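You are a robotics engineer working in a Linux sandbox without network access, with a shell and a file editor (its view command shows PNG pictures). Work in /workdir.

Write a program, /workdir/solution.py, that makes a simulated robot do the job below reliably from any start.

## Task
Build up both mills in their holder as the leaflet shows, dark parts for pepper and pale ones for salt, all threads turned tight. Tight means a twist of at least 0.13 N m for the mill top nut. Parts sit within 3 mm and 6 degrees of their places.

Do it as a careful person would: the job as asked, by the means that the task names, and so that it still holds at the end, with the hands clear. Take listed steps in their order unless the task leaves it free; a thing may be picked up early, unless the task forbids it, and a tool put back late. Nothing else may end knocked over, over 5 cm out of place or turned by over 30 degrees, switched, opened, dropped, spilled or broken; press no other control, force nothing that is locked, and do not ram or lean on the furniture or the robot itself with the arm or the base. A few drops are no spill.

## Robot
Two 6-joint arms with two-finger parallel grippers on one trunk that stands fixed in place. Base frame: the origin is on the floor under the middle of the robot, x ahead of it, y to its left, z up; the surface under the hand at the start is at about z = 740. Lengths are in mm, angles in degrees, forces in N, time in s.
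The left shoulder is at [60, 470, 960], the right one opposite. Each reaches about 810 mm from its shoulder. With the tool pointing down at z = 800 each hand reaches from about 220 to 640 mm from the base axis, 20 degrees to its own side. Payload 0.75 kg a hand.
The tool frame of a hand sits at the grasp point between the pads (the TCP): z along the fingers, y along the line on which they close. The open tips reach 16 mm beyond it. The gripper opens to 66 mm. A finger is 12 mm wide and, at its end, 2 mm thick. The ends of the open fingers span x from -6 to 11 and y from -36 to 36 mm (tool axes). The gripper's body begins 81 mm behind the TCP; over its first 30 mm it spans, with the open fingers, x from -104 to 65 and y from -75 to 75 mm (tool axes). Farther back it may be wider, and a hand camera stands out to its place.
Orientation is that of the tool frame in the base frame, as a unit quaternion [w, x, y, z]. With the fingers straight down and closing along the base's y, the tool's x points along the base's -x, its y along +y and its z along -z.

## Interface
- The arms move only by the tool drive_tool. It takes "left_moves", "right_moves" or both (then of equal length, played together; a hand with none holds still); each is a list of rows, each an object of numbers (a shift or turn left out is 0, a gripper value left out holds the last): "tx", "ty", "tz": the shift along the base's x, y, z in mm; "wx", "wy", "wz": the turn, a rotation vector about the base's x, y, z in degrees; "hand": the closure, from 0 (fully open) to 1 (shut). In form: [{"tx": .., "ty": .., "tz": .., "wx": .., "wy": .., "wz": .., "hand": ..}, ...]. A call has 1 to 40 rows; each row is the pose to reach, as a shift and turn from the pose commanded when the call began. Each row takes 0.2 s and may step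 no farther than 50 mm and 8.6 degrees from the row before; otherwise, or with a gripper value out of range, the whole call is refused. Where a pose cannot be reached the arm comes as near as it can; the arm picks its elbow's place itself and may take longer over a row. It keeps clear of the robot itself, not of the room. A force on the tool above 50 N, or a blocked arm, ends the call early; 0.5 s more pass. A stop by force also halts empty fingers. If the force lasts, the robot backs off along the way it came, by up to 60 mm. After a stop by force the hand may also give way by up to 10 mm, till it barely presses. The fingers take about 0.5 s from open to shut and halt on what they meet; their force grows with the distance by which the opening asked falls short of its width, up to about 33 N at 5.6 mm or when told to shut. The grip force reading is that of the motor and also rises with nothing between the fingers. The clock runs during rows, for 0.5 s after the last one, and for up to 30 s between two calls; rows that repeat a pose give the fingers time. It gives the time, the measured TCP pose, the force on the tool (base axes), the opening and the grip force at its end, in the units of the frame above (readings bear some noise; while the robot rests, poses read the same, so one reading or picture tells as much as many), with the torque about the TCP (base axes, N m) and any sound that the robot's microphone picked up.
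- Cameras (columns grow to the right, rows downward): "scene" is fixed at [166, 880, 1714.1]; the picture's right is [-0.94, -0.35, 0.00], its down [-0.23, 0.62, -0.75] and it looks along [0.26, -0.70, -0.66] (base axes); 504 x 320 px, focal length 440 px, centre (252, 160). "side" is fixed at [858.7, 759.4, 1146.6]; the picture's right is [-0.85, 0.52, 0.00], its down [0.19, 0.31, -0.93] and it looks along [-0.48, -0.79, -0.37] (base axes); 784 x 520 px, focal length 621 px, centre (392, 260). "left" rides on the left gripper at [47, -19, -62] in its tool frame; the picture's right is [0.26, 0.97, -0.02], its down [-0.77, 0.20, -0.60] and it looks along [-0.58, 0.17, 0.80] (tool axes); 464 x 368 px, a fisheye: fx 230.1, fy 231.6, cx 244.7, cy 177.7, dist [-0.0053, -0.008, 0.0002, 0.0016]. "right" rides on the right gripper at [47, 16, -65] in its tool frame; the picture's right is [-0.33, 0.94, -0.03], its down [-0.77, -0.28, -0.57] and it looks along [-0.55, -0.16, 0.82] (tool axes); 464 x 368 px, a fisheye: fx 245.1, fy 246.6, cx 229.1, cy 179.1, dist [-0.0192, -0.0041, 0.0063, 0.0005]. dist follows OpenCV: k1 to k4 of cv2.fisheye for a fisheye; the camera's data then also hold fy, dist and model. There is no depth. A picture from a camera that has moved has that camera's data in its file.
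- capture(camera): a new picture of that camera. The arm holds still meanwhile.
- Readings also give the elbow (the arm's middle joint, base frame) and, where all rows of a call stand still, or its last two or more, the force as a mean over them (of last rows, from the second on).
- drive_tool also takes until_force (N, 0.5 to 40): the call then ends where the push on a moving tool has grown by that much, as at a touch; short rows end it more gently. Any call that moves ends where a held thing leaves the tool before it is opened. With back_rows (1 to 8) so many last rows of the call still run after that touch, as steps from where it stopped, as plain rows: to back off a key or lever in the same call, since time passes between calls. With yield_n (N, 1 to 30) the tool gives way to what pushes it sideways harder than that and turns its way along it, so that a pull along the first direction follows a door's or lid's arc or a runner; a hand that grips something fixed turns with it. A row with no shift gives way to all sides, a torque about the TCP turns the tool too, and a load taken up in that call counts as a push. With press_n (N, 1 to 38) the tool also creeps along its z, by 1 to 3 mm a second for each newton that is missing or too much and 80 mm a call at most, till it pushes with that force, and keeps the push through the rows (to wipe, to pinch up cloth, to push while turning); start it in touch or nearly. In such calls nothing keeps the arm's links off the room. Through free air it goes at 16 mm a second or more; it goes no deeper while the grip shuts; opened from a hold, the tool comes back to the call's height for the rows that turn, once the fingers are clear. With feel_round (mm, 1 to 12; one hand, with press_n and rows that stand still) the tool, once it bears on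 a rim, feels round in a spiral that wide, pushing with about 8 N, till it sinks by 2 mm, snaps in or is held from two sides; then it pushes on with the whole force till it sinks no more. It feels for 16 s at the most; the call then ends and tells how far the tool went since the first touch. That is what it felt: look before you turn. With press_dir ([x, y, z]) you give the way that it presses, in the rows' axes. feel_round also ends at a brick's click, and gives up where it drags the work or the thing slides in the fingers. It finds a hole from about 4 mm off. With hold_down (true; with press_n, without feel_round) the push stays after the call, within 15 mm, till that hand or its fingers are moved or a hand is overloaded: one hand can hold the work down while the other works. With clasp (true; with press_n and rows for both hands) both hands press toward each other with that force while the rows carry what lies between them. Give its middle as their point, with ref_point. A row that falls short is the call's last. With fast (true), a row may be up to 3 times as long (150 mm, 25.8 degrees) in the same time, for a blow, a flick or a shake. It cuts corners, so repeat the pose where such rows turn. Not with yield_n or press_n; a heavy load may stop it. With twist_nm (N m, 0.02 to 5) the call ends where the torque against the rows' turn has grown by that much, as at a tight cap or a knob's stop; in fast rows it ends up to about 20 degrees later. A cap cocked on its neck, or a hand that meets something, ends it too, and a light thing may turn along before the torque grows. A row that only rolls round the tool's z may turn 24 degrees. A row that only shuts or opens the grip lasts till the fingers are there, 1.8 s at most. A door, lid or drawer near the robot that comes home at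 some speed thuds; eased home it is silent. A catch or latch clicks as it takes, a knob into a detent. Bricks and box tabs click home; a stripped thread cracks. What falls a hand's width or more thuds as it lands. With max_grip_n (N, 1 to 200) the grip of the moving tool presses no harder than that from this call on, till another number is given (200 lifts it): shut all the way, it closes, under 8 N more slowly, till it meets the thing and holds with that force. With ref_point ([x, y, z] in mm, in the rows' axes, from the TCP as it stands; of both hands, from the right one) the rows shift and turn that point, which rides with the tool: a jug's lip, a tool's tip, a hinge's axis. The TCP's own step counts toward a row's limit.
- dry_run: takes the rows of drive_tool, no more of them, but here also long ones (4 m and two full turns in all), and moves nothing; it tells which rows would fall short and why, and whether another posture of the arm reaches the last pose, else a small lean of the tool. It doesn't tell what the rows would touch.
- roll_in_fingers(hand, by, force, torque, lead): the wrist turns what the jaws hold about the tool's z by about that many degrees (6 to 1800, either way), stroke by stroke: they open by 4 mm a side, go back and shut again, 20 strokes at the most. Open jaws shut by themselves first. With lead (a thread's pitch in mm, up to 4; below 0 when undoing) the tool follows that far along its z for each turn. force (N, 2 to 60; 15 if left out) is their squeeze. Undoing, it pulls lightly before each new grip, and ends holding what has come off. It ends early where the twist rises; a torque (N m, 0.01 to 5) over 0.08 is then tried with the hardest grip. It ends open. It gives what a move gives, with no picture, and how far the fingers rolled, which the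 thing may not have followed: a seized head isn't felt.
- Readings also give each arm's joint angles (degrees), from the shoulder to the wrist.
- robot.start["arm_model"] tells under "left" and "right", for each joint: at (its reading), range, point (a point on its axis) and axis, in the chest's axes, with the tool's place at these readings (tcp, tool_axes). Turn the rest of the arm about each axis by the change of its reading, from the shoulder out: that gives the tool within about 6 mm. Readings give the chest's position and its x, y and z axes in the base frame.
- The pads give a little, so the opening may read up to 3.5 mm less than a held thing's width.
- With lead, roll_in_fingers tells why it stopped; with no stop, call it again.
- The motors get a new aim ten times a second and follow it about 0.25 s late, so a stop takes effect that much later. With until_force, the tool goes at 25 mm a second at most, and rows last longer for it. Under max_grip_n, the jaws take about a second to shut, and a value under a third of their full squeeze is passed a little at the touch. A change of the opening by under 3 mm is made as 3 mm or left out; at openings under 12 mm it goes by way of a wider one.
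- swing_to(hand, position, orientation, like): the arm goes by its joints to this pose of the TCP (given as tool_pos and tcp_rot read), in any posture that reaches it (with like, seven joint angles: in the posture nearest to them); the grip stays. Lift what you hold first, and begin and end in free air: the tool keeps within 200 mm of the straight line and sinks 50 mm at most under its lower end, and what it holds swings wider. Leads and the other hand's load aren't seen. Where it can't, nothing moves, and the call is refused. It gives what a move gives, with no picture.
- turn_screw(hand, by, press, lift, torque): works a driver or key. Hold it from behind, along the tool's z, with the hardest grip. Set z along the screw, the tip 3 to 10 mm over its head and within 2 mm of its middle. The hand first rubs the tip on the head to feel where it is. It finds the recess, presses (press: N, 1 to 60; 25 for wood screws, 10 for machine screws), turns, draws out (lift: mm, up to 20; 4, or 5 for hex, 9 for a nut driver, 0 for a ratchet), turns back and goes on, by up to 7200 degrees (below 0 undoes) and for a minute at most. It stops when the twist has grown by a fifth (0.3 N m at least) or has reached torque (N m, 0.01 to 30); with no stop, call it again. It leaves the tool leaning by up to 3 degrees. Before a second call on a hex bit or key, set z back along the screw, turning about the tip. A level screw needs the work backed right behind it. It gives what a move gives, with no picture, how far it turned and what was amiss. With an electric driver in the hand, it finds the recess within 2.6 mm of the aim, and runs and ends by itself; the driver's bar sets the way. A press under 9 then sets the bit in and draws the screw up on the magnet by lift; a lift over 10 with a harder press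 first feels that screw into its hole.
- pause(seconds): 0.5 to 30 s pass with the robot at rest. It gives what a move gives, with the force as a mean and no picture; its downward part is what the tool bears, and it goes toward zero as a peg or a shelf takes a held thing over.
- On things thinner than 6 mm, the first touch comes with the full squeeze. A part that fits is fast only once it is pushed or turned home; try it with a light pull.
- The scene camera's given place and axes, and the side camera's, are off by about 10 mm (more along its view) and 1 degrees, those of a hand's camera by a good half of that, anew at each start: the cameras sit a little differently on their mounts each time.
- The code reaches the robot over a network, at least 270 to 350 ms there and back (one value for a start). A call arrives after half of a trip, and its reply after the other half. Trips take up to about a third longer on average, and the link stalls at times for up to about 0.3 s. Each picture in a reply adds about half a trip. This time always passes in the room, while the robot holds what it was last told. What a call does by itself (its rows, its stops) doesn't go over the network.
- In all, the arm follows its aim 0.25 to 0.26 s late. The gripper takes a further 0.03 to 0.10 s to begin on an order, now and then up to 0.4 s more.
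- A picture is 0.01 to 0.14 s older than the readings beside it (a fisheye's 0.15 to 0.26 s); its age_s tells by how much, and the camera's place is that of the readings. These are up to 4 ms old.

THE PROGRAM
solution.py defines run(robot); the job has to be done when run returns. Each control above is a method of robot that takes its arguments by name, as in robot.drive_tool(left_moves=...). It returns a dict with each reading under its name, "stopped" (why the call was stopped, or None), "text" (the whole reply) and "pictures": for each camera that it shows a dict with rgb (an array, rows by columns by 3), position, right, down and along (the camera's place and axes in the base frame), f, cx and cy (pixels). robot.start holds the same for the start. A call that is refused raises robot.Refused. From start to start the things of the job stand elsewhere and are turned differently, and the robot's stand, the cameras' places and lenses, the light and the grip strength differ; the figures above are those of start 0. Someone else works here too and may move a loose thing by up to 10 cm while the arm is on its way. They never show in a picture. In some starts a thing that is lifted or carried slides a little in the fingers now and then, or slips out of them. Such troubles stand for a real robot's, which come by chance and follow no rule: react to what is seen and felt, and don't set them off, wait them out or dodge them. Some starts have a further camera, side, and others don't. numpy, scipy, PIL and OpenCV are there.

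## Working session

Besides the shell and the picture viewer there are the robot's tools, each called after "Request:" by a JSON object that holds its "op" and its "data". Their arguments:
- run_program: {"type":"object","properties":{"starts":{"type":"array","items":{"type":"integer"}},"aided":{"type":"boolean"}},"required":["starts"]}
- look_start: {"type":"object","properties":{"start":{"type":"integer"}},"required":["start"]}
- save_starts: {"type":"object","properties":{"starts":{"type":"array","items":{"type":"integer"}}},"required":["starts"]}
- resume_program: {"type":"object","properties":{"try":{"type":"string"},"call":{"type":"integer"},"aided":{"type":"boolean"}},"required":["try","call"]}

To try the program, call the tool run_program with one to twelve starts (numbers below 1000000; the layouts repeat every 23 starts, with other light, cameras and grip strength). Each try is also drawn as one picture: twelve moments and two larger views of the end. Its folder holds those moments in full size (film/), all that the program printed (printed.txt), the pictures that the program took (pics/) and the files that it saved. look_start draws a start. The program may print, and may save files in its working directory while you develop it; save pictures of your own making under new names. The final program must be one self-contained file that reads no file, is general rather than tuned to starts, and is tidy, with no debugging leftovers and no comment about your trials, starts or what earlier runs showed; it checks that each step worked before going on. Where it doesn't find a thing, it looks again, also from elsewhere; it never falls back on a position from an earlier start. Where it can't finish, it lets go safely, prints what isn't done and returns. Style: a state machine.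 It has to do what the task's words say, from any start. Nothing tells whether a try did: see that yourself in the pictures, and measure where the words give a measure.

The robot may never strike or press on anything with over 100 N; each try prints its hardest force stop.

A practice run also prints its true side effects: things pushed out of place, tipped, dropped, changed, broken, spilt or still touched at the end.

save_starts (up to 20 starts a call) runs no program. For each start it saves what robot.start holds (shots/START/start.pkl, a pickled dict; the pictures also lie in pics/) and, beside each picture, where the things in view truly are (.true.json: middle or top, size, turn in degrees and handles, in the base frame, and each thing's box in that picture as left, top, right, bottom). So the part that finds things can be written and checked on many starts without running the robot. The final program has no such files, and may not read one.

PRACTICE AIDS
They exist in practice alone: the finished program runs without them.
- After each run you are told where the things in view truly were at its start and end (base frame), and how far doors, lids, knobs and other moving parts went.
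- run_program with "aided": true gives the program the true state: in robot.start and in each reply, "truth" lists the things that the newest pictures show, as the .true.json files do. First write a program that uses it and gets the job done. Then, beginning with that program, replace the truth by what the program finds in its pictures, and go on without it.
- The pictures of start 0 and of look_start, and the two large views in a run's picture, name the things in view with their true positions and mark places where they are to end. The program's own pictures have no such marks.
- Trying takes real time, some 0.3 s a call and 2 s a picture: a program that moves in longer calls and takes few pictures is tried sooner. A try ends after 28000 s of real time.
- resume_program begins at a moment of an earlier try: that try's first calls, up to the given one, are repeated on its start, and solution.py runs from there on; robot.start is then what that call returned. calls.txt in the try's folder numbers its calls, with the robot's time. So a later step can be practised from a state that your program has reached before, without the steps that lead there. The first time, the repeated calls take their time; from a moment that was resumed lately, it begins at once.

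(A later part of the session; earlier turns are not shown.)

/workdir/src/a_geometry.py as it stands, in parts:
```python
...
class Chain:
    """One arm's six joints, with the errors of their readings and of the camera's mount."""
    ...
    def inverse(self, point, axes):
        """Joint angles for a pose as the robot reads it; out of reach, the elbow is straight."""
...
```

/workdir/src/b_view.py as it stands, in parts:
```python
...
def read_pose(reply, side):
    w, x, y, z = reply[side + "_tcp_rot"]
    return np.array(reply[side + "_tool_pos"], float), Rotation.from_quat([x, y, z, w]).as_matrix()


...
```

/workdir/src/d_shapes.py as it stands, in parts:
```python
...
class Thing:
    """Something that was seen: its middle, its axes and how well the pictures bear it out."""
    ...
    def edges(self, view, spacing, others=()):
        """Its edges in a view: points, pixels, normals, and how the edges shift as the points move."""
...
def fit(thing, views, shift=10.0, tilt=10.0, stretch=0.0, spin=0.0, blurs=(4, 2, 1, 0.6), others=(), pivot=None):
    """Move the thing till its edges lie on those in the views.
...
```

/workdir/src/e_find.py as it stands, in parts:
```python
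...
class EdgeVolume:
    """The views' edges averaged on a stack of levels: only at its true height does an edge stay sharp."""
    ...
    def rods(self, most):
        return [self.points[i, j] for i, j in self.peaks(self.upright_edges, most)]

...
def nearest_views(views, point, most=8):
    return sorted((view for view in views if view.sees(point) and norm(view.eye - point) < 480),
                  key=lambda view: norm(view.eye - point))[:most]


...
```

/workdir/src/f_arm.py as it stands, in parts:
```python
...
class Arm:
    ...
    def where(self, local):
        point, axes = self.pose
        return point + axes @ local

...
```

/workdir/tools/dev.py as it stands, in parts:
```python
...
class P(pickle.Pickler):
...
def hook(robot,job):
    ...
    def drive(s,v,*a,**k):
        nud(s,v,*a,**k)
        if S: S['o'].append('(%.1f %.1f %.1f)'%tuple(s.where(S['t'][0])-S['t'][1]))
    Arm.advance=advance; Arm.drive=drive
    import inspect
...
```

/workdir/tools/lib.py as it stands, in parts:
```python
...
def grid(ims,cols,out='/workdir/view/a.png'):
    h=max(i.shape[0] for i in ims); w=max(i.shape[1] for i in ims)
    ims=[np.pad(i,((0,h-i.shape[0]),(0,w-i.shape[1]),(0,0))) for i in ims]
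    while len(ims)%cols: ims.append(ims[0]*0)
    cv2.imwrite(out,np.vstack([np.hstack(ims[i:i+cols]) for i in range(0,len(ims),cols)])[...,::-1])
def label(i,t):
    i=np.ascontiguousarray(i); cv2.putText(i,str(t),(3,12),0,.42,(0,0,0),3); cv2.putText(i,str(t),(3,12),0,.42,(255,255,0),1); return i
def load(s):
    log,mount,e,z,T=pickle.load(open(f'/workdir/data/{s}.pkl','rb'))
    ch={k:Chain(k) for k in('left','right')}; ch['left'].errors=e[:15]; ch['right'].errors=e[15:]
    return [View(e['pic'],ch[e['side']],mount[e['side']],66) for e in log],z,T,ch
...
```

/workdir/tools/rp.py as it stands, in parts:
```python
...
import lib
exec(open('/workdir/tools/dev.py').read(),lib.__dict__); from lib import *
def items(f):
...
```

View /workdir/runs/029_start5/film.png

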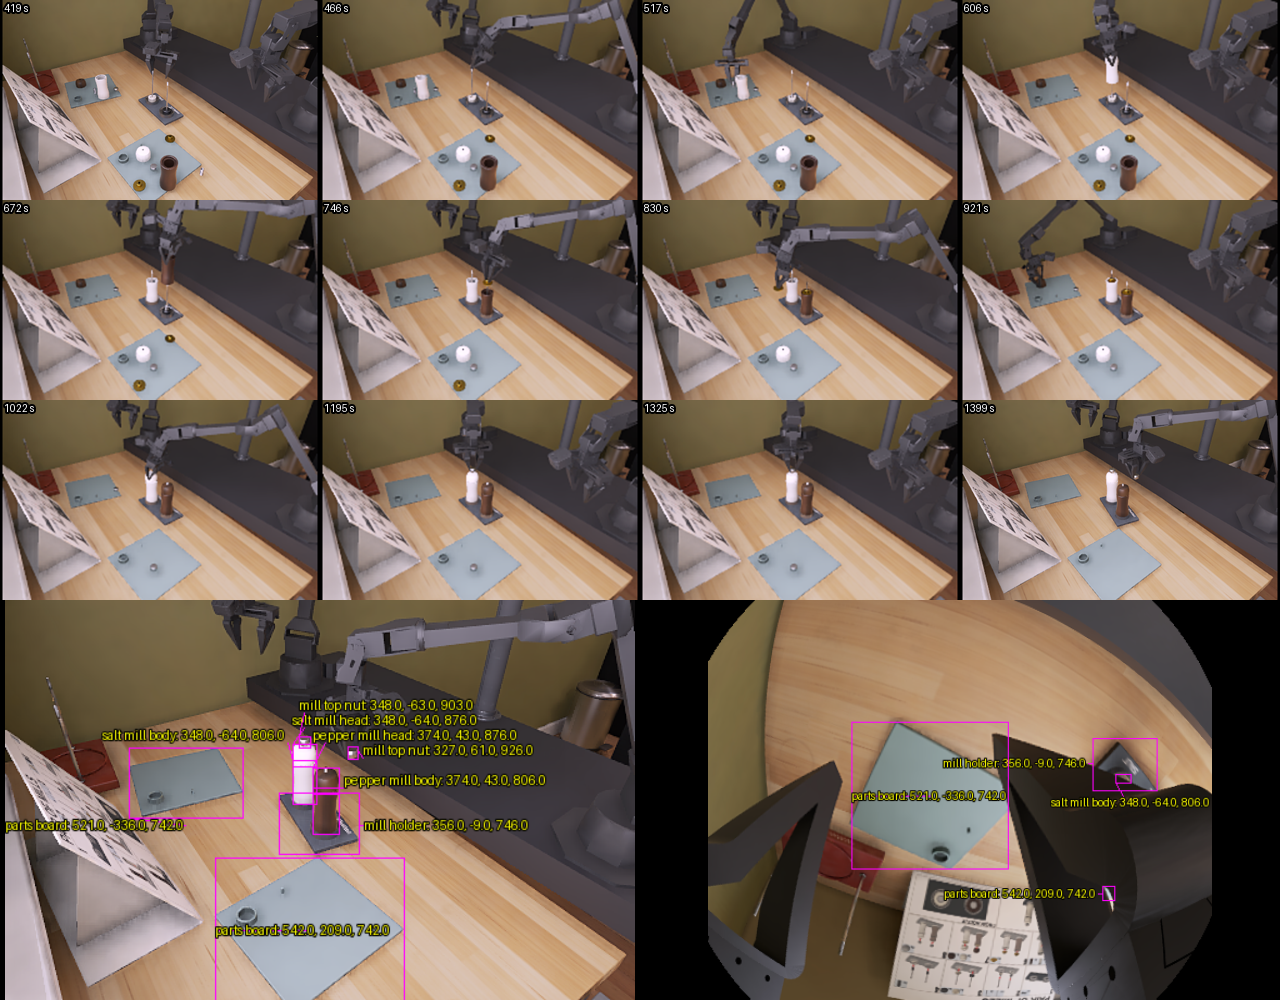

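```bash
cd /workdir && python - <<'E'
s=open('tools/dev.py').read()
s=s.replace("""        nud(s,v,*a,**k)
        if S: S['o'].append('(%.1f %.1f %.1f)'%tuple(s.where(S['t'][0])-S['t'][1]))
""","""        r=nud(s,v,*a,**k)
        if S: S['o'].append('(%.1f %.1f %.1f)'%tuple(s.where(S['t'][0])-S['t'][1]))
        return r
""")
open('tools/dev.py','w').write(s)
E
cat tools/rp.py tools/lib.py tools/py tools/ed.py; tools/py <<'E'
import pickle
f=open('/workdir/runs/029_start5/calls.pkl','rb'); C=[]
while True:
    try: C.append(pickle.load(f))
    except EOFError: break
ch=Chain('right')
for n,name,kw,r in C:
    if (n in (677,678,679,680,700,713,714,821,822,823,850,851) or 855<=n<=879) and 'right_moment' in r:
        q=ch.inverse(*read_pose(r,'right'))
        print(n,name,np.round(q[5],1),r['right_moment'],r['right_contact_force'],r['right_finger_gap'],r['time_s'],r['right_tool_pos'])
E
```

```text
# replay of recorded tries, and a kinematic stand-in for the robot
from lib import *
import lib
exec(open('/workdir/tools/dev.py').read(),lib.__dict__); from lib import *
def items(f):
    f=open(f,'rb')
    while True:
        try: yield pickle.load(f)
        except EOFError: return
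def folder(t): return glob.glob(f'/workdir/runs/*{t}')[-1]
def decode(r):
    if r.get('pictures'): r={**r,'pictures':{k:{**p,'rgb':cv2.imdecode(p['rgb'],1)} for k,p in r['pictures'].items()}}
    return r
START=decode(next(items(folder('021_start5')+'/calls.pkl'))[3])
class Replay:
    class Refused(Exception): pass
    def __init__(s,t,n=0,upto=1e9):
        s.C={c[0]:c for c in items(folder(t)+'/calls.pkl')}; s.n=n; s.start=decode(s.C[min(s.C)][3]); s.upto=upto; s.st=None; s.pic={}
    def __getattr__(s,name):
        def call(**kw):
            s.n+=1
            if s.n in s.C and s.n<=s.upto and s.C[s.n][1]==name: return decode(s.C[s.n][3])
            s.upto=0; job=s.job; r={'stopped':'torque grew' if 'twist_nm' in kw and job.strokes>1 else None,'text':''}
            for a in job.arms:
                p,A=a.chain.forward(a.q); gap=a.gap
                if a.side+'_moves' in kw:
                    p,A=a.chain.forward(a.command); rows=kw[a.side+'_moves']; m=rows[-1]; v=np.array([[x[k] for k in('tx','ty','tz','wx','wy','wz')] for x in rows])
                    assert norm(np.diff(np.r_[v[:1]*0,v],axis=0)[:,:3]).max()<50
                    c=a.chain.inverse(p+v[-1,:3],turn(v[-1,3:])@A); p,A=a.chain.forward(np.clip(a.q,c+a.lag(c)[1],c+a.lag(c)[0]))
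                    if 'hand' in m: gap=(job.grip.width-.7 if job.wanted() else 47) if m['hand']==1 else 44 if m['hand']==0 and not v.any() else 66-66*m['hand']
                x,y,z,w=Rotation.from_matrix(A).as_quat(); r.update({a.side+'_moment':[0,0,.3],a.side+'_tool_pos':p,a.side+'_tcp_rot':[w,x,y,z],a.side+'_finger_gap':gap})
                if kw.get('camera')==a.side:
                    pic=START['pictures'][a.side]; B=A@a.mount[1]
                    r['pictures']={a.side:{**pic,'position':p+A@a.mount[0],'right':B[:,0],'down':B[:,1],'along':B[:,2]}}
            return r
        return call
def job_at(t,n,k=0):
    """The job as it was at the last state change up to call n."""
    S=[e for e in items(folder(t)+'/states.pkl') if e[0]<=n]; m,name,b=[e for e in S if e[0]==S[-1][0]][k]; R=Replay(t,m); job=R.job=refresh(loads(b,R),START); return job,getattr(job,name)
def view_at(job,n):
    C=job.robot.C; side=C[n][2]['camera']; a=[a for a in job.arms if a.side==side][0]
    gap=next(C[i][3][side+'_finger_gap'] for i in range(n,-1,-1) if side+'_finger_gap' in C[i][3])
    v=View(decode(C[n][3])['pictures'][side],a.chain,a.mount,gap); v.truth=C[n][3].get('truth'); v.n=n; return v
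def captures(job,a,b): return [n for n,c in job.robot.C.items() if a<=n<=b and c[1]=='capture']
def moves(t):
    """(n, side, commands of the rows, q before, q after) of all drive calls."""
    S={e[0]:e[2] for e in items(folder(t)+'/states.pkl')}; out=[]; cmd={}; q={}
    for n,name,kw,r in items(folder(t)+'/calls.pkl'):
        for side in('left','right'):
            ch=Chain(side)
            if side+'_tool_pos' not in r: continue
            q1=ch.inverse(*read_pose(r,side))
            if name=='swing_to' and kw['hand']==side: cmd[side]=np.delete(kw['like'],2)
            if side+'_moves' in kw:
                p,A=ch.forward(cmd[side]); cs=np.array([cmd[side]]+[ch.inverse(p+[m['tx'],m['ty'],m['tz']],turn([m['wx'],m['wy'],m['wz']])@A) for m in kw[side+'_moves']]); cmd[side]=cs[-1]; out.append((n,side,cs,q[side],q1))
            q[side]=q1
        if n in S: cmd={a.side:a.command for a in loads(S[n],None).arms}
    return out
if __name__=='__main__':
    job,state=job_at(sys.argv[1],int(sys.argv[2])); real=lib.fit
    if len(sys.argv)>3: job.robot.upto=int(sys.argv[3])
    if len(sys.argv)>4: exec(sys.argv[4])
    def fake(th,views,*a,**k):
        if job.robot.upto: return real(th,views,*a,**k)
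        real(copy.copy(th),views,*a,**k); th.margin=.5; return th
    lib.fit=fake; o=[]
    try:
        while state and len(o)<150: o.append(state.__name__); state=job.step(state) if hasattr(job,'step') else state()
    finally: print(*o,job.robot.n)
# loads the program's source parts into this namespace
import glob,pickle,sys,os,time,json
for _f in sorted(glob.glob('/workdir/src/*.py')): exec(compile(open(_f).read(),_f,'exec'))
np.set_printoptions(precision=2,suppress=True,linewidth=200)
def grid(ims,cols,out='/workdir/view/a.png'):
    h=max(i.shape[0] for i in ims); w=max(i.shape[1] for i in ims)
    ims=[np.pad(i,((0,h-i.shape[0]),(0,w-i.shape[1]),(0,0))) for i in ims]
    while len(ims)%cols: ims.append(ims[0]*0)
    cv2.imwrite(out,np.vstack([np.hstack(ims[i:i+cols]) for i in range(0,len(ims),cols)])[...,::-1])
def label(i,t):
    i=np.ascontiguousarray(i); cv2.putText(i,str(t),(3,12),0,.42,(0,0,0),3); cv2.putText(i,str(t),(3,12),0,.42,(255,255,0),1); return i
def load(s):
    log,mount,e,z,T=pickle.load(open(f'/workdir/data/{s}.pkl','rb'))
    ch={k:Chain(k) for k in('left','right')}; ch['left'].errors=e[:15]; ch['right'].errors=e[15:]
    return [View(e['pic'],ch[e['side']],mount[e['side']],66) for e in log],z,T,ch
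def have(): return sorted(int(os.path.basename(f)[:-4]) for f in glob.glob('/workdir/data/[0-9]*.pkl'))
def crop(v,th,size=300,r=None,draw=True,others=(),at=None,flip=True):
    c=v.project(th.middle if at is None else at)
    if r is None: r=1.25*np.hypot(th.shape.radius,th.shape.height/2)*240/norm(v.eye-th.middle)
    k=size/(2*r); g=np.stack(np.meshgrid(np.arange(size),np.arange(size)),-1)/k+c-r
    im=cv2.remap(v.rgb,g.astype(np.float32),None,cv2.INTER_CUBIC)
    for t in ([th] if draw is True else draw or []):
        for u in (t.edges(v,max(1,7/k),others)[1]-c+r)*k: cv2.circle(im,tuple((u*16).astype(int)),12,(0,255,0),-1,cv2.LINE_AA,4)
    return np.ascontiguousarray(im[::-1,::-1]) if flip else im
def kind_of(n): return next((k for k in('guide','shaft','spring','ring','body','head','nut','holder') if k in n),None)
def truths(s,V,z,T):
    """True things in the calibrated frame (gauge from rings, guides and heads)."""
    f=f'/workdir/data/true{s}.pkl'
    k=[u for u in T if 'holder' in u['name']][0]['size'][0]/200
    if not os.path.exists(f):
        A=[];b=[]
        for t in T:
            if kind_of(t['name']) in('ring','guide','head') and t.get('tilt',0)<3:
                th=Thing(kind_of(t['name']),t['centre'],np.eye(3),k); fit(th,[v for v in V if v.sees(th.middle) and norm(v.eye-th.middle)<420],10,0,blurs=(8,5,3,2,1,.6)); d=th.middle-t['centre']; x,y,_=t['centre']
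                if th.margin>.22: A+=[[1,0,0,-y,x],[0,1,0,x,y],[0,0,1,0,0]]; b+=list(d)
        from scipy.optimize import least_squares
        pickle.dump(least_squares(lambda g:np.array(A)@g-b,np.zeros(5),loss='soft_l1',x_scale='jac').x,open(f,'wb'))
    g=pickle.load(open(f,'rb')); out=[]
    for t in T:
        x,y,_=t['centre']; c=t['centre']+np.array([[1,0,0,-y,x],[0,1,0,x,y],[0,0,1,0,0]])@g
        if kind_of(t['name']) and not any(norm(c-o[2])<4 for o in out): out.append((kind_of(t['name']),t['name'],c,t.get('tilt',0),t['yaw']))
    return out,k
def rz_map(pairs,rs,zs,hexa=False,px=3):
    """Mean edge strength of level rings (r, z over the base) for (thing, views) pairs."""
    tot=np.zeros((len(zs),len(rs))); cnt=tot+1e-6
    if hexa: c=heading(np.arange(30,360,60)); ring,tan=along_lines(c,np.roll(c,1,0),.13)
    else: ring=heading(np.arange(0,360,7.5)); tan=np.cross(Z,ring)
    for th,views in pairs:
        for v in views:
            L=ring*rs[:,None,None]+Z*(zs-th.shape.height/2)[:,None,None,None]; P=th.world(L); uv=v.project(P); n=unit(v.project(P+.1*tan@th.axes.T)-uv)[...,::-1]*[1,-1]
            a,b=v.edge_strength(uv,n); s=np.maximum(a-1.5*b,0); w=v.sees(P); a1=v.edge_strength(uv+n,n)[0]; a2=v.edge_strength(uv-n,n)[0]
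            tot+=(w*s/(s+4)*np.clip((a-np.maximum(a1,a2))/(a+1)*5,0,1)).sum(-1); cnt+=w.sum(-1)
    m=np.float32(tot/cnt); pk=np.argwhere((m==cv2.dilate(m,np.ones((9,9))))&(m>.35*m.max())); pk=sorted(pk,key=lambda p:-m[tuple(p)])[:8]
    print([(round(float(rs[j]),1),round(float(zs[i]),1),round(float(m[i,j]),2)) for i,j in pk])
    im=cv2.resize(cv2.applyColorMap(np.uint8(m/m.max()*255),cv2.COLORMAP_INFERNO)[...,::-1].copy(),None,fx=px,fy=px,interpolation=0)
    sec=(th.shape.section+[0,th.shape.height/2]-[rs[0],zs[0]])/(rs[1]-rs[0])*px+px/2
    cv2.polylines(im,[sec.astype(np.int32)],True,(0,255,0)); return im[::-1]
def closeups():
    V,z,T,ch=load(5); mount={v.chain.side:v.mount for v in V}; W={}
    for e in pickle.load(open('/workdir/runs/013_start5/log.pkl','rb')): W.setdefault((e['tag'],e['side']),[]).append(View(e['pic'],ch[e['side']],mount[e['side']],66))
    return V,W,z
#!/bin/bash
# runs a script from stdin with the replay tools loaded; a stale picture is removed first
rm -f /workdir/view/a.png; cd /workdir/tools; (echo "from rp import *"; cat) | OMP_NUM_THREADS=1 OPENBLAS_NUM_THREADS=1 python3 - "$@"
def sub(f,a,b,new):
    f='/workdir/src/'+f; s=open(f).read(); assert s.count(a)==1,(a,s.count(a)); i=s.index(a); j=s.index(b,i+1) if b else len(s); open(f,'w').write(s[:i]+new+s[j:])
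def rep(f,a,new):
    f='/workdir/src/'+f; s=open(f).read(); assert s.count(a)==1,(a,s.count(a)); open(f,'w').write(s.replace(a,new))
677 drive_tool 167.7 [-0.26, 0.41, -0.01] [0.1, 0.8, 4.0] 23.5 1120.2 [344.5, -61.7, 922.2]
678 drive_tool 167.9 [-0.21, 0.4, 0.04] [-0.6, 1.1, 4.9] 23.5 1121.2 [344.6, -61.7, 922.2]
679 drive_tool 167.9 [-0.18, 0.39, 0.03] [0.1, 1.0, 4.7] 23.5 1122.2 [344.6, -61.6, 922.2]
680 drive_tool 167.9 [-0.16, 0.39, 0.01] [0.1, 0.2, 5.0] 23.5 1123.2 [344.6, -61.6, 922.2]
700 drive_tool 168.0 [-0.13, 0.35, 0.0] [0.4, 0.6, 5.1] 23.5 1143.7 [344.8, -61.4, 922.2]
713 drive_tool 167.7 [-0.16, 0.54, -0.01] [-2.2, -1.3, 1.3] 23.6 1164.1 [341.4, -62.2, 921.1]
714 drive_tool 167.8 [-0.12, 0.48, 0.01] [-2.9, -2.7, 0.5] 23.6 1165.2 [341.4, -62.2, 921.1]
821 drive_tool 167.6 [0.34, 0.22, 0.0] [-9.4, -10.0, 0.0] 23.5 1295.6 [342.3, -61.1, 918.3]
822 drive_tool 167.7 [0.36, 0.22, -0.01] [-8.0, -10.5, -1.2] 23.5 1296.6 [342.3, -61.0, 918.2]
823 drive_tool 167.7 [0.39, 0.23, 0.01] [-8.6, -9.4, 0.3] 23.5 1297.6 [342.4, -61.1, 918.2]
850 drive_tool 167.7 [0.3, 0.16, -0.01] [-7.7, -9.1, -0.6] 23.5 1325.2 [343.0, -61.6, 917.9]
851 drive_tool 167.7 [0.25, 0.17, 0.02] [-7.2, -10.2, 0.6] 23.5 1326.2 [343.0, -61.7, 917.9]
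855 drive_tool -167.8 [0.24, -0.12, -0.03] [-3.2, -5.7, -0.5] 36.4 1333.7 [346.8, -63.8, 918.1]
856 drive_tool -167.7 [0.07, 0.04, -0.01] [-3.6, -4.7, 0.4] 24.0 1335.2 [346.7, -64.0, 917.9]
857 drive_tool 21.7 [0.05, -0.09, -0.02] [1.4, 0.9, 0.4] 23.5 1338.1 [341.7, -60.7, 917.7]
858 drive_tool 22.3 [0.41, -0.16, 0.02] [-1.7, -2.3, -2.1] 23.5 1339.2 [341.7, -60.8, 917.7]
859 drive_tool 23.5 [0.38, -0.16, 0.02] [-1.7, -1.5, -1.8] 23.5 1340.2 [341.6, -60.9, 917.7]
860 drive_tool 25.1 [0.41, -0.14, -0.03] [-0.9, -2.5, -2.3] 23.5 1341.2 [341.5, -61.0, 917.7]
861 drive_tool 26.2 [0.4, -0.14, -0.04] [-0.6, -2.5, -1.4] 23.5 1342.2 [341.4, -61.2, 917.7]
862 drive_tool 27.7 [0.45, -0.13, -0.01] [-1.1, -2.5, -1.6] 23.5 1343.2 [341.5, -61.3, 917.8]
863 drive_tool 29.2 [0.42, -0.16, -0.03] [-2.3, -1.9, -1.9] 23.5 1344.2 [341.3, -61.2, 917.8]
864 drive_tool 30.5 [0.43, -0.18, 0.04] [-0.9, -1.8, -1.8] 23.5 1345.3 [341.1, -61.1, 917.8]
865 drive_tool 31.8 [0.44, -0.16, 0.0] [-1.4, -2.2, -2.5] 23.5 1346.3 [341.0, -61.1, 917.8]
866 drive_tool 32.7 [0.51, -0.19, 0.05] [-5.2, -8.3, -3.3] 23.5 1347.3 [340.8, -61.3, 917.6]
867 drive_tool 34.2 [-0.29, 0.41, 0.06] [5.1, 6.6, 3.6] 23.5 1348.3 [340.9, -61.0, 917.5]
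868 drive_tool 35.5 [0.37, -0.06, 0.09] [-5.3, -6.8, -2.2] 23.5 1349.3 [340.8, -61.2, 917.5]
869 drive_tool 36.9 [0.41, -0.13, 0.08] [-4.9, -6.5, -3.5] 23.5 1350.3 [340.7, -61.2, 917.5]
870 drive_tool 38.3 [0.37, -0.1, 0.1] [-4.5, -6.7, -2.8] 23.5 1351.4 [340.6, -61.2, 917.5]
871 drive_tool 39.6 [0.38, -0.1, 0.08] [-4.1, -6.9, -2.4] 23.5 1352.4 [340.5, -61.2, 917.5]
872 drive_tool 40.6 [0.38, -0.11, 0.18] [-5.3, -5.7, -2.5] 23.5 1353.4 [340.5, -61.2, 917.5]
873 drive_tool 41.3 [0.56, -0.16, 0.23] [-5.3, -8.7, -5.1] 23.5 1354.4 [340.3, -61.2, 917.5]
874 drive_tool 41.7 [-0.19, 0.34, 0.24] [3.3, 4.8, 1.8] 23.5 1355.5 [340.2, -60.8, 917.7]
875 drive_tool 42.1 [0.37, 0.0, 0.35] [-3.5, -7.1, -3.0] 23.5 1356.5 [340.0, -60.8, 917.7]
876 drive_tool 42.0 [-0.18, 0.29, 0.14] [4.3, 4.2, 2.2] 23.5 1357.5 [340.0, -60.6, 917.7]
877 drive_tool 42.6 [0.26, -0.06, -0.02] [-5.7, -8.0, -2.5] 33.3 1358.9 [339.4, -61.5, 917.9]
878 drive_tool 41.9 [0.31, -0.03, -0.02] [3.1, 2.8, -5.8] 33.3 1361.1 [340.6, -59.2, 973.5]
879 drive_tool 40.1 [-0.18, 0.16, 0.02] [9.6, 12.3, 1.6] 60.4 1362.8 [346.7, -70.7, 979.5]
```

```bash
cd /workdir && cat tools/t_plan.py tools/t_find.py; python - <<'E'
import json
d=json.load(open('/workdir/data/layout5.json'))
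print(type(d)); 
for t in (d if isinstance(d,list) else d.values()): print({k:t[k] for k in t if k in('name','centre','size','tilt','yaw')})
E
```

```text
from lib import *
class A:
    def __init__(s,side): s.chain=Chain(side); s.side=side
arms=[A('left'),A('right')]; rnd=np.random.default_rng(0)
for s in map(int,sys.argv[1:]):
    T=json.load(open(f'/workdir/data/layout{s}.json')); h=T[0]; k=h['size'][0]/200; table=h['foot_top_z'][0]; t0=time.time()
    H=Thing('holder',[320,0,table],np.eye(3),k)
    loose=[Thing(kind_of(t['name']),t['centre'],turn(rnd.uniform(0,360)*Z)@turn(t.get('tilt',0)*Y),k) for t in T[1:] if kind_of(t['name'])]
    stacks={m:[Thing('cup',H.world(c),H.axes,k)] for m,c in HolderShape.CUPS.items()}; o=[]
    for kind in STEPS:
        for m in MILLS:
            th=[t for t in loose if t.kind==kind][0]; loose.remove(th); st=stacks[m]
            seat=Thing(kind,st[0].at(SEATS[kind]+th.shape.height/2),H.axes,k); entry=(16 if kind=='shaft' else 150.9-SEATS[kind])*k
            room=Room(table,[H]+loose+sum(stacks.values(),[]),th.middle[0])
            b=best_transfer(room,room,arms,th,seat,entry,grips(th),rnd); st.append(seat)
            o.append(f'{kind[:2]}:'+(f'{b[0]:.1f}/{b[2].pitch}'+('h' if b[2].height in(58,52) else '') if len(b)>1 else 'NONE')+('L' if th.tilt>40 else ''))
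    print(s,round(time.time()-t0),*o)
from lib import *
for s in map(int,sys.argv[1:]):
    V,z,T,ch=load(s); TT,k=truths(s,V,z,T); t0=time.time()
    E=EdgeVolume(V,z); H=find_holder(E,V); h=[t for t in TT if t[0]=='holder'][0]
    F=find_parts(E,V,[(kk,m if kk in SHADED else None) for kk in STEPS for m in MILLS],[H]); o=[]
    for th in F:
        t=min(TT,key=lambda t:norm(t[2]-th.middle)); d=th.middle-t[2]
        if t[0]!=th.kind or norm(d)>2.5 or (th.shade and th.shade not in t[1]) or abs(th.tilt-t[3])>6 or th.sure<.45 or t[3]>40: o.append(f'\n      {th.kind} {th.shade} {th.sure:.2f} {d.round(1)} tilt {th.tilt:.0f}/{t[3]} axis {bearing(th.axis):.0f} {t[1]} {t[4]}')
    print(s,len(F),'H',(H.world(14.3*Z)-h[2]).round(1),round(wrap(bearing(H.axes[:,0])-h[4]),1),round(H.scale-k,3),round(H.margin,2),'t',round(time.time()-t0),*o); del E
    pickle.dump([(t.kind,t.middle,t.axes,t.scale,t.shade) for t in [H]+F],open(f'/workdir/data/found{s}.pkl','wb'))
<class 'list'>
{'name': 'mill holder', 'centre': [512.0, -58.0, 746.0], 'size': [209.0, 99.0, 30.0], 'yaw': -82.0, 'tilt': 0}
{'name': 'pepper grinder shaft', 'centre': [612.0, -284.0, 818.0], 'size': [25.0, 25.0, 158.0], 'yaw': 159.0, 'tilt': 0}
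{'name': 'pepper grinder ring', 'centre': [415.0, -412.0, 747.0], 'size': [35.0, 35.0, 16.0], 'yaw': 97.0, 'tilt': 0}
{'name': 'mill spring', 'centre': [448.0, 342.0, 745.0], 'size': [12.0, 12.0, 28.0], 'yaw': -91.0, 'tilt': 0}
{'name': 'pepper mill body', 'centre': [561.0, 306.0, 792.0], 'size': [50.0, 50.0, 104.0], 'yaw': -24.0, 'tilt': 0}
{'name': 'shaft guide', 'centre': [434.0, 165.0, 748.0], 'size': [37.0, 37.0, 17.0], 'yaw': -140.0, 'tilt': 0}
{'name': 'pepper mill head', 'centre': [552.0, -393.0, 757.0], 'size': [49.0, 49.0, 36.0], 'yaw': 127.0, 'tilt': 0}
{'name': 'salt grinder shaft', 'centre': [622.0, 142.0, 818.0], 'size': [25.0, 25.0, 158.0], 'yaw': -30.0, 'tilt': 0}
{'name': 'salt grinder ring', 'centre': [620.0, -202.0, 739.0], 'size': [35.0, 35.0, 16.0], 'yaw': -46.0, 'tilt': 0}
{'name': 'mill spring', 'centre': [524.0, -289.0, 753.0], 'size': [12.0, 12.0, 28.0], 'yaw': -73.0, 'tilt': 0}
{'name': 'salt mill body', 'centre': [504.0, -240.0, 792.0], 'size': [50.0, 50.0, 104.0], 'yaw': 28.0, 'tilt': 0}
{'name': 'shaft guide', 'centre': [635.0, 259.0, 748.0], 'size': [37.0, 37.0, 17.0], 'yaw': -159.0, 'tilt': 0}
{'name': 'salt mill head', 'centre': [561.0, 173.0, 757.0], 'size': [49.0, 49.0, 36.0], 'yaw': 160.0, 'tilt': 0}
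{'name': 'mill top nut', 'centre': [564.0, 237.0, 749.0], 'size': [25.0, 25.0, 18.0], 'yaw': -170.0, 'tilt': 0}
{'name': 'mill top nut', 'centre': [434.0, -246.0, 749.0], 'size': [25.0, 25.0, 18.0], 'yaw': 71.0, 'tilt': 0}
{'name': 'parts board', 'centre': [542.0, 208.0, 742.0], 'size': [229.0, 234.0, 22.0], 'yaw': -88.0, 'tilt': 0}
```

```bash
cd /workdir && ls shots | tr '\n' ' '; ls shots/5 shots/5/pics; tools/py <<'E'
ims=[]
for s in sorted(map(int,os.listdir('/workdir/shots')))[:24]:
    f=glob.glob(f'/workdir/shots/{s}/pics/*scene.png')
    if f: ims.append(label(cv2.resize(cv2.imread(f[0])[60:260,60:340,::-1],None,fx=1.15,fy=1.15),s))
grid(ims,6)
E
```

```text
0 1 10 11 12 13 14 16 17 18 19 2 20 21 22 23 24 25 26 27 28 3 38 5 6 7 8 9 shots/5:
pics
start.pkl

shots/5/pics:
000_left.json
000_left.png
000_left.true.json
000_right.json
000_right.png
000_right.true.json
000_scene.json
000_scene.png
000_scene.true.json
000_side.json
000_side.png
000_side.true.json
```

View /workdir/view/a.png

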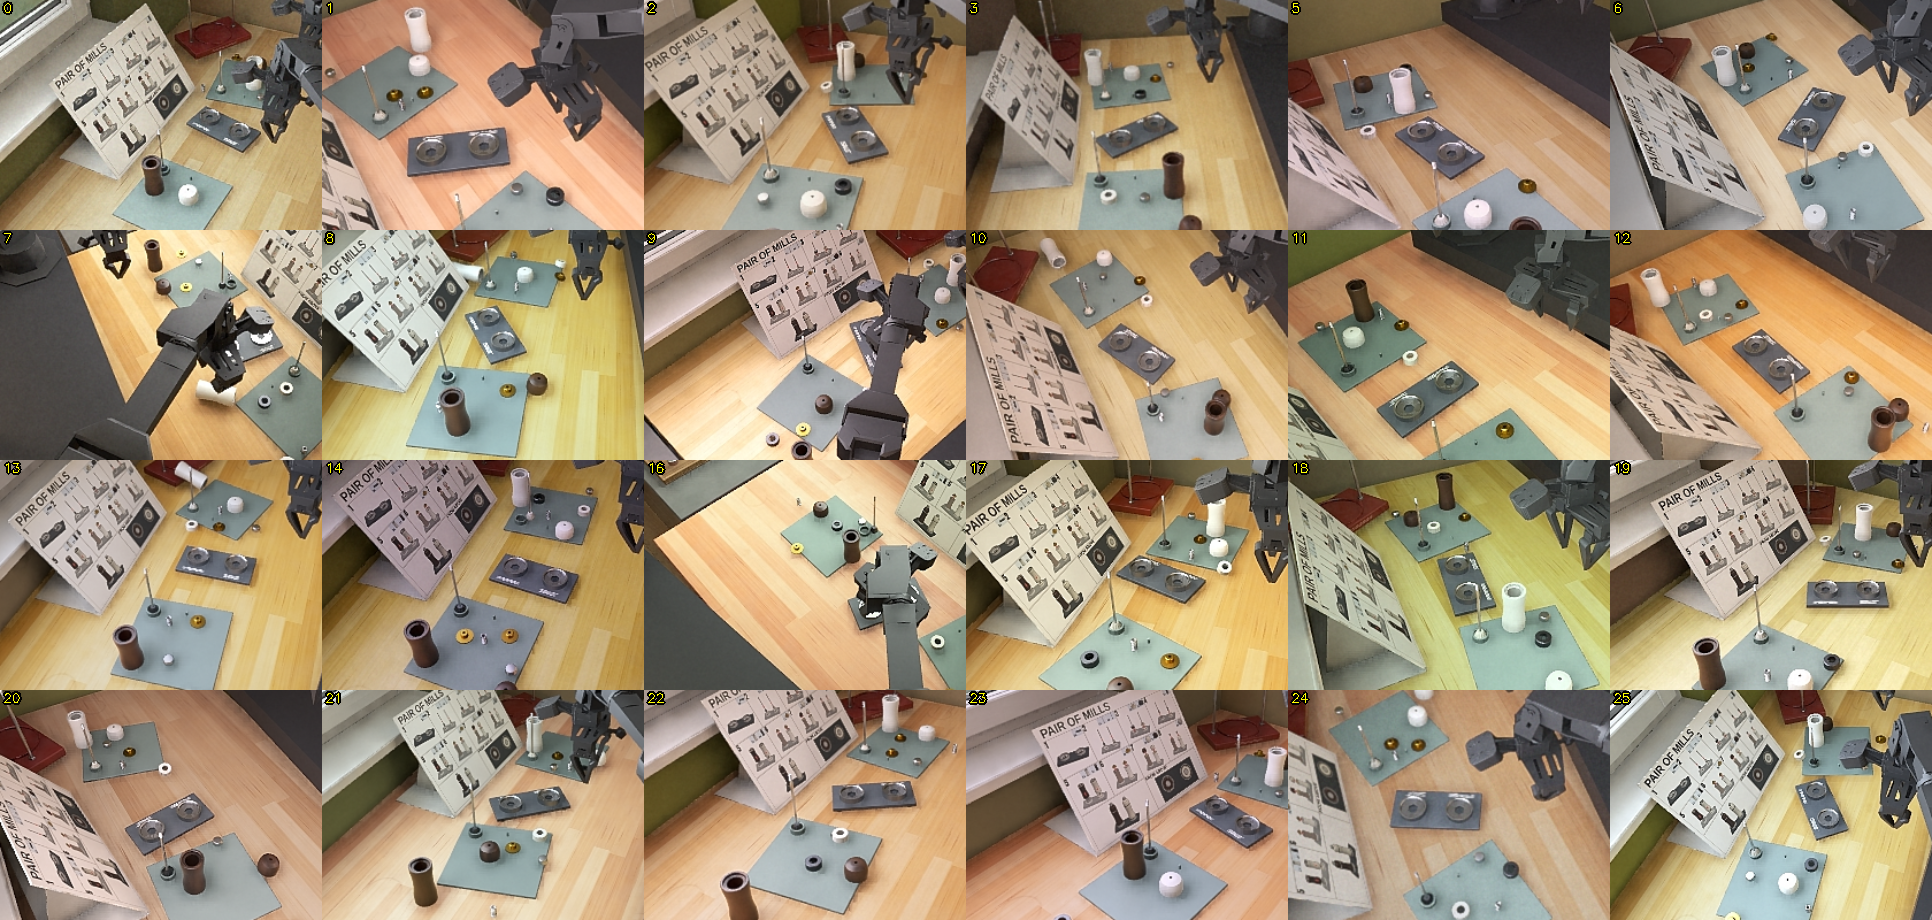

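```bash
cd /workdir && tools/py <<'E'
ims=[]
for s in [0,2,5,8,10,13,16,19]:
    V,z,T,ch=load(s); E=EdgeVolume(V,z); o=[]; P=[]
    for foot in E.rods(14):
        th=Thing('post',foot+115*Z,np.eye(3),1); near=nearest_views(V,th.middle,10)
        if len(near)>1 and foot[0]>560:
            th.buried=25; fit(th,near,(4,4,0.1),0,blurs=(4,3,2,1.4,1)); o.append(f'{th.middle[:2].round()} {th.margin:.2f}/{len(near)}'); 
            if th.margin>.1: P.append(th)
    print(s,*o)
    v=V[14+13]; im=v.rgb.copy()
    for t in P:
        for u in t.edges(v,6)[1]: cv2.circle(im,tuple(u.astype(int)),1,(0,255,0),-1)
    ims.append(label(im,s)); del E
grid(ims,4)
E
```

```text
0 [609. 162.] 0.06/10 [ 616. -269.] 0.08/9 [670. 532.] 0.01/3 [656. 532.] -0.01/4 [635.  98.] 0.04/10 [ 698. -211.] 0.01/9 [628. 123.] 0.02/9 [760. 154.] 0.07/5
2 [ 737. -416.] 0.18/4 [618. 161.] 0.05/10 [ 607. -205.] 0.05/10 [ 745. -417.] 0.12/3 [623. 573.] -0.01/3 [ 650. -398.] 0.06/10 [ 618. -306.] 0.07/10 [ 657. -443.] -0.01/8 [ 639. -458.] 0.06/6
5 [ 729. -428.] 0.08/7 [ 611. -286.] 0.03/9 [623. 137.] 0.04/10 [ 780. -320.] 0.23/4 [581. 315.] 0.04/10 [580. 279.] 0.07/10 [ 733. -320.] 0.12/7 [706. 536.] 0.03/2
8 [ 739. -446.] 0.08/7 [ 597. -253.] 0.04/10 [604. 240.] 0.06/10 [642. 116.] 0.04/10 [654. 533.] 0.03/4 [568. 240.] 0.05/10 [ 666. -219.] 0.00/9 [571. 255.] 0.06/10 [ 627. -497.] 0.06/5 [714. 528.] 0.03/4 [ 663. -232.] 0.01/9 [ 665. -482.] 0.05/7 [698. 530.] 0.02/5
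10 [580. 149.] 0.04/10 [ 633. -202.] -0.01/10 [614. 209.] 0.06/10 [611. 174.] 0.04/10 [618. 240.] 0.03/10 [ 735. -152.] 0.05/7 [ 726. -189.] 0.03/7 [704. -19.] 0.04/9
13 [ 690. -283.] 0.08/9 [596. 113.] 0.01/9 [591. 254.] 0.07/10 [559. 290.] 0.03/10 [ 722. -432.] 0.03/8 [599. 292.] 0.05/10 [ 693. -444.] 0.04/8
16 [667.  83.] 0.12/10 [ 756. -491.] 0.03/3 [651. 525.] 0.06/4 [610. 530.] 0.08/6 [ 617. -384.] 0.10/9 [ 617. -321.] 0.05/10 [697. 520.] 0.06/4 [573.  59.] 0.03/10 [732. 516.] 0.03/3 [752. 508.] 0.04/3
19 [ 635. -345.] 0.03/10 [ 645. -214.] 0.08/8 [631. 174.] 0.06/10 [ 812. -349.] 0.13/4 [ 826. -347.] 0.14/3 [634. 330.] 0.04/10 [632. 301.] 0.02/10 [669. 294.] 0.02/9 [667. 314.] 0.04/10 [634. 331.] 0.05/10 [736. -92.] 0.03/6 [ 784. -262.] -0.01/5
```

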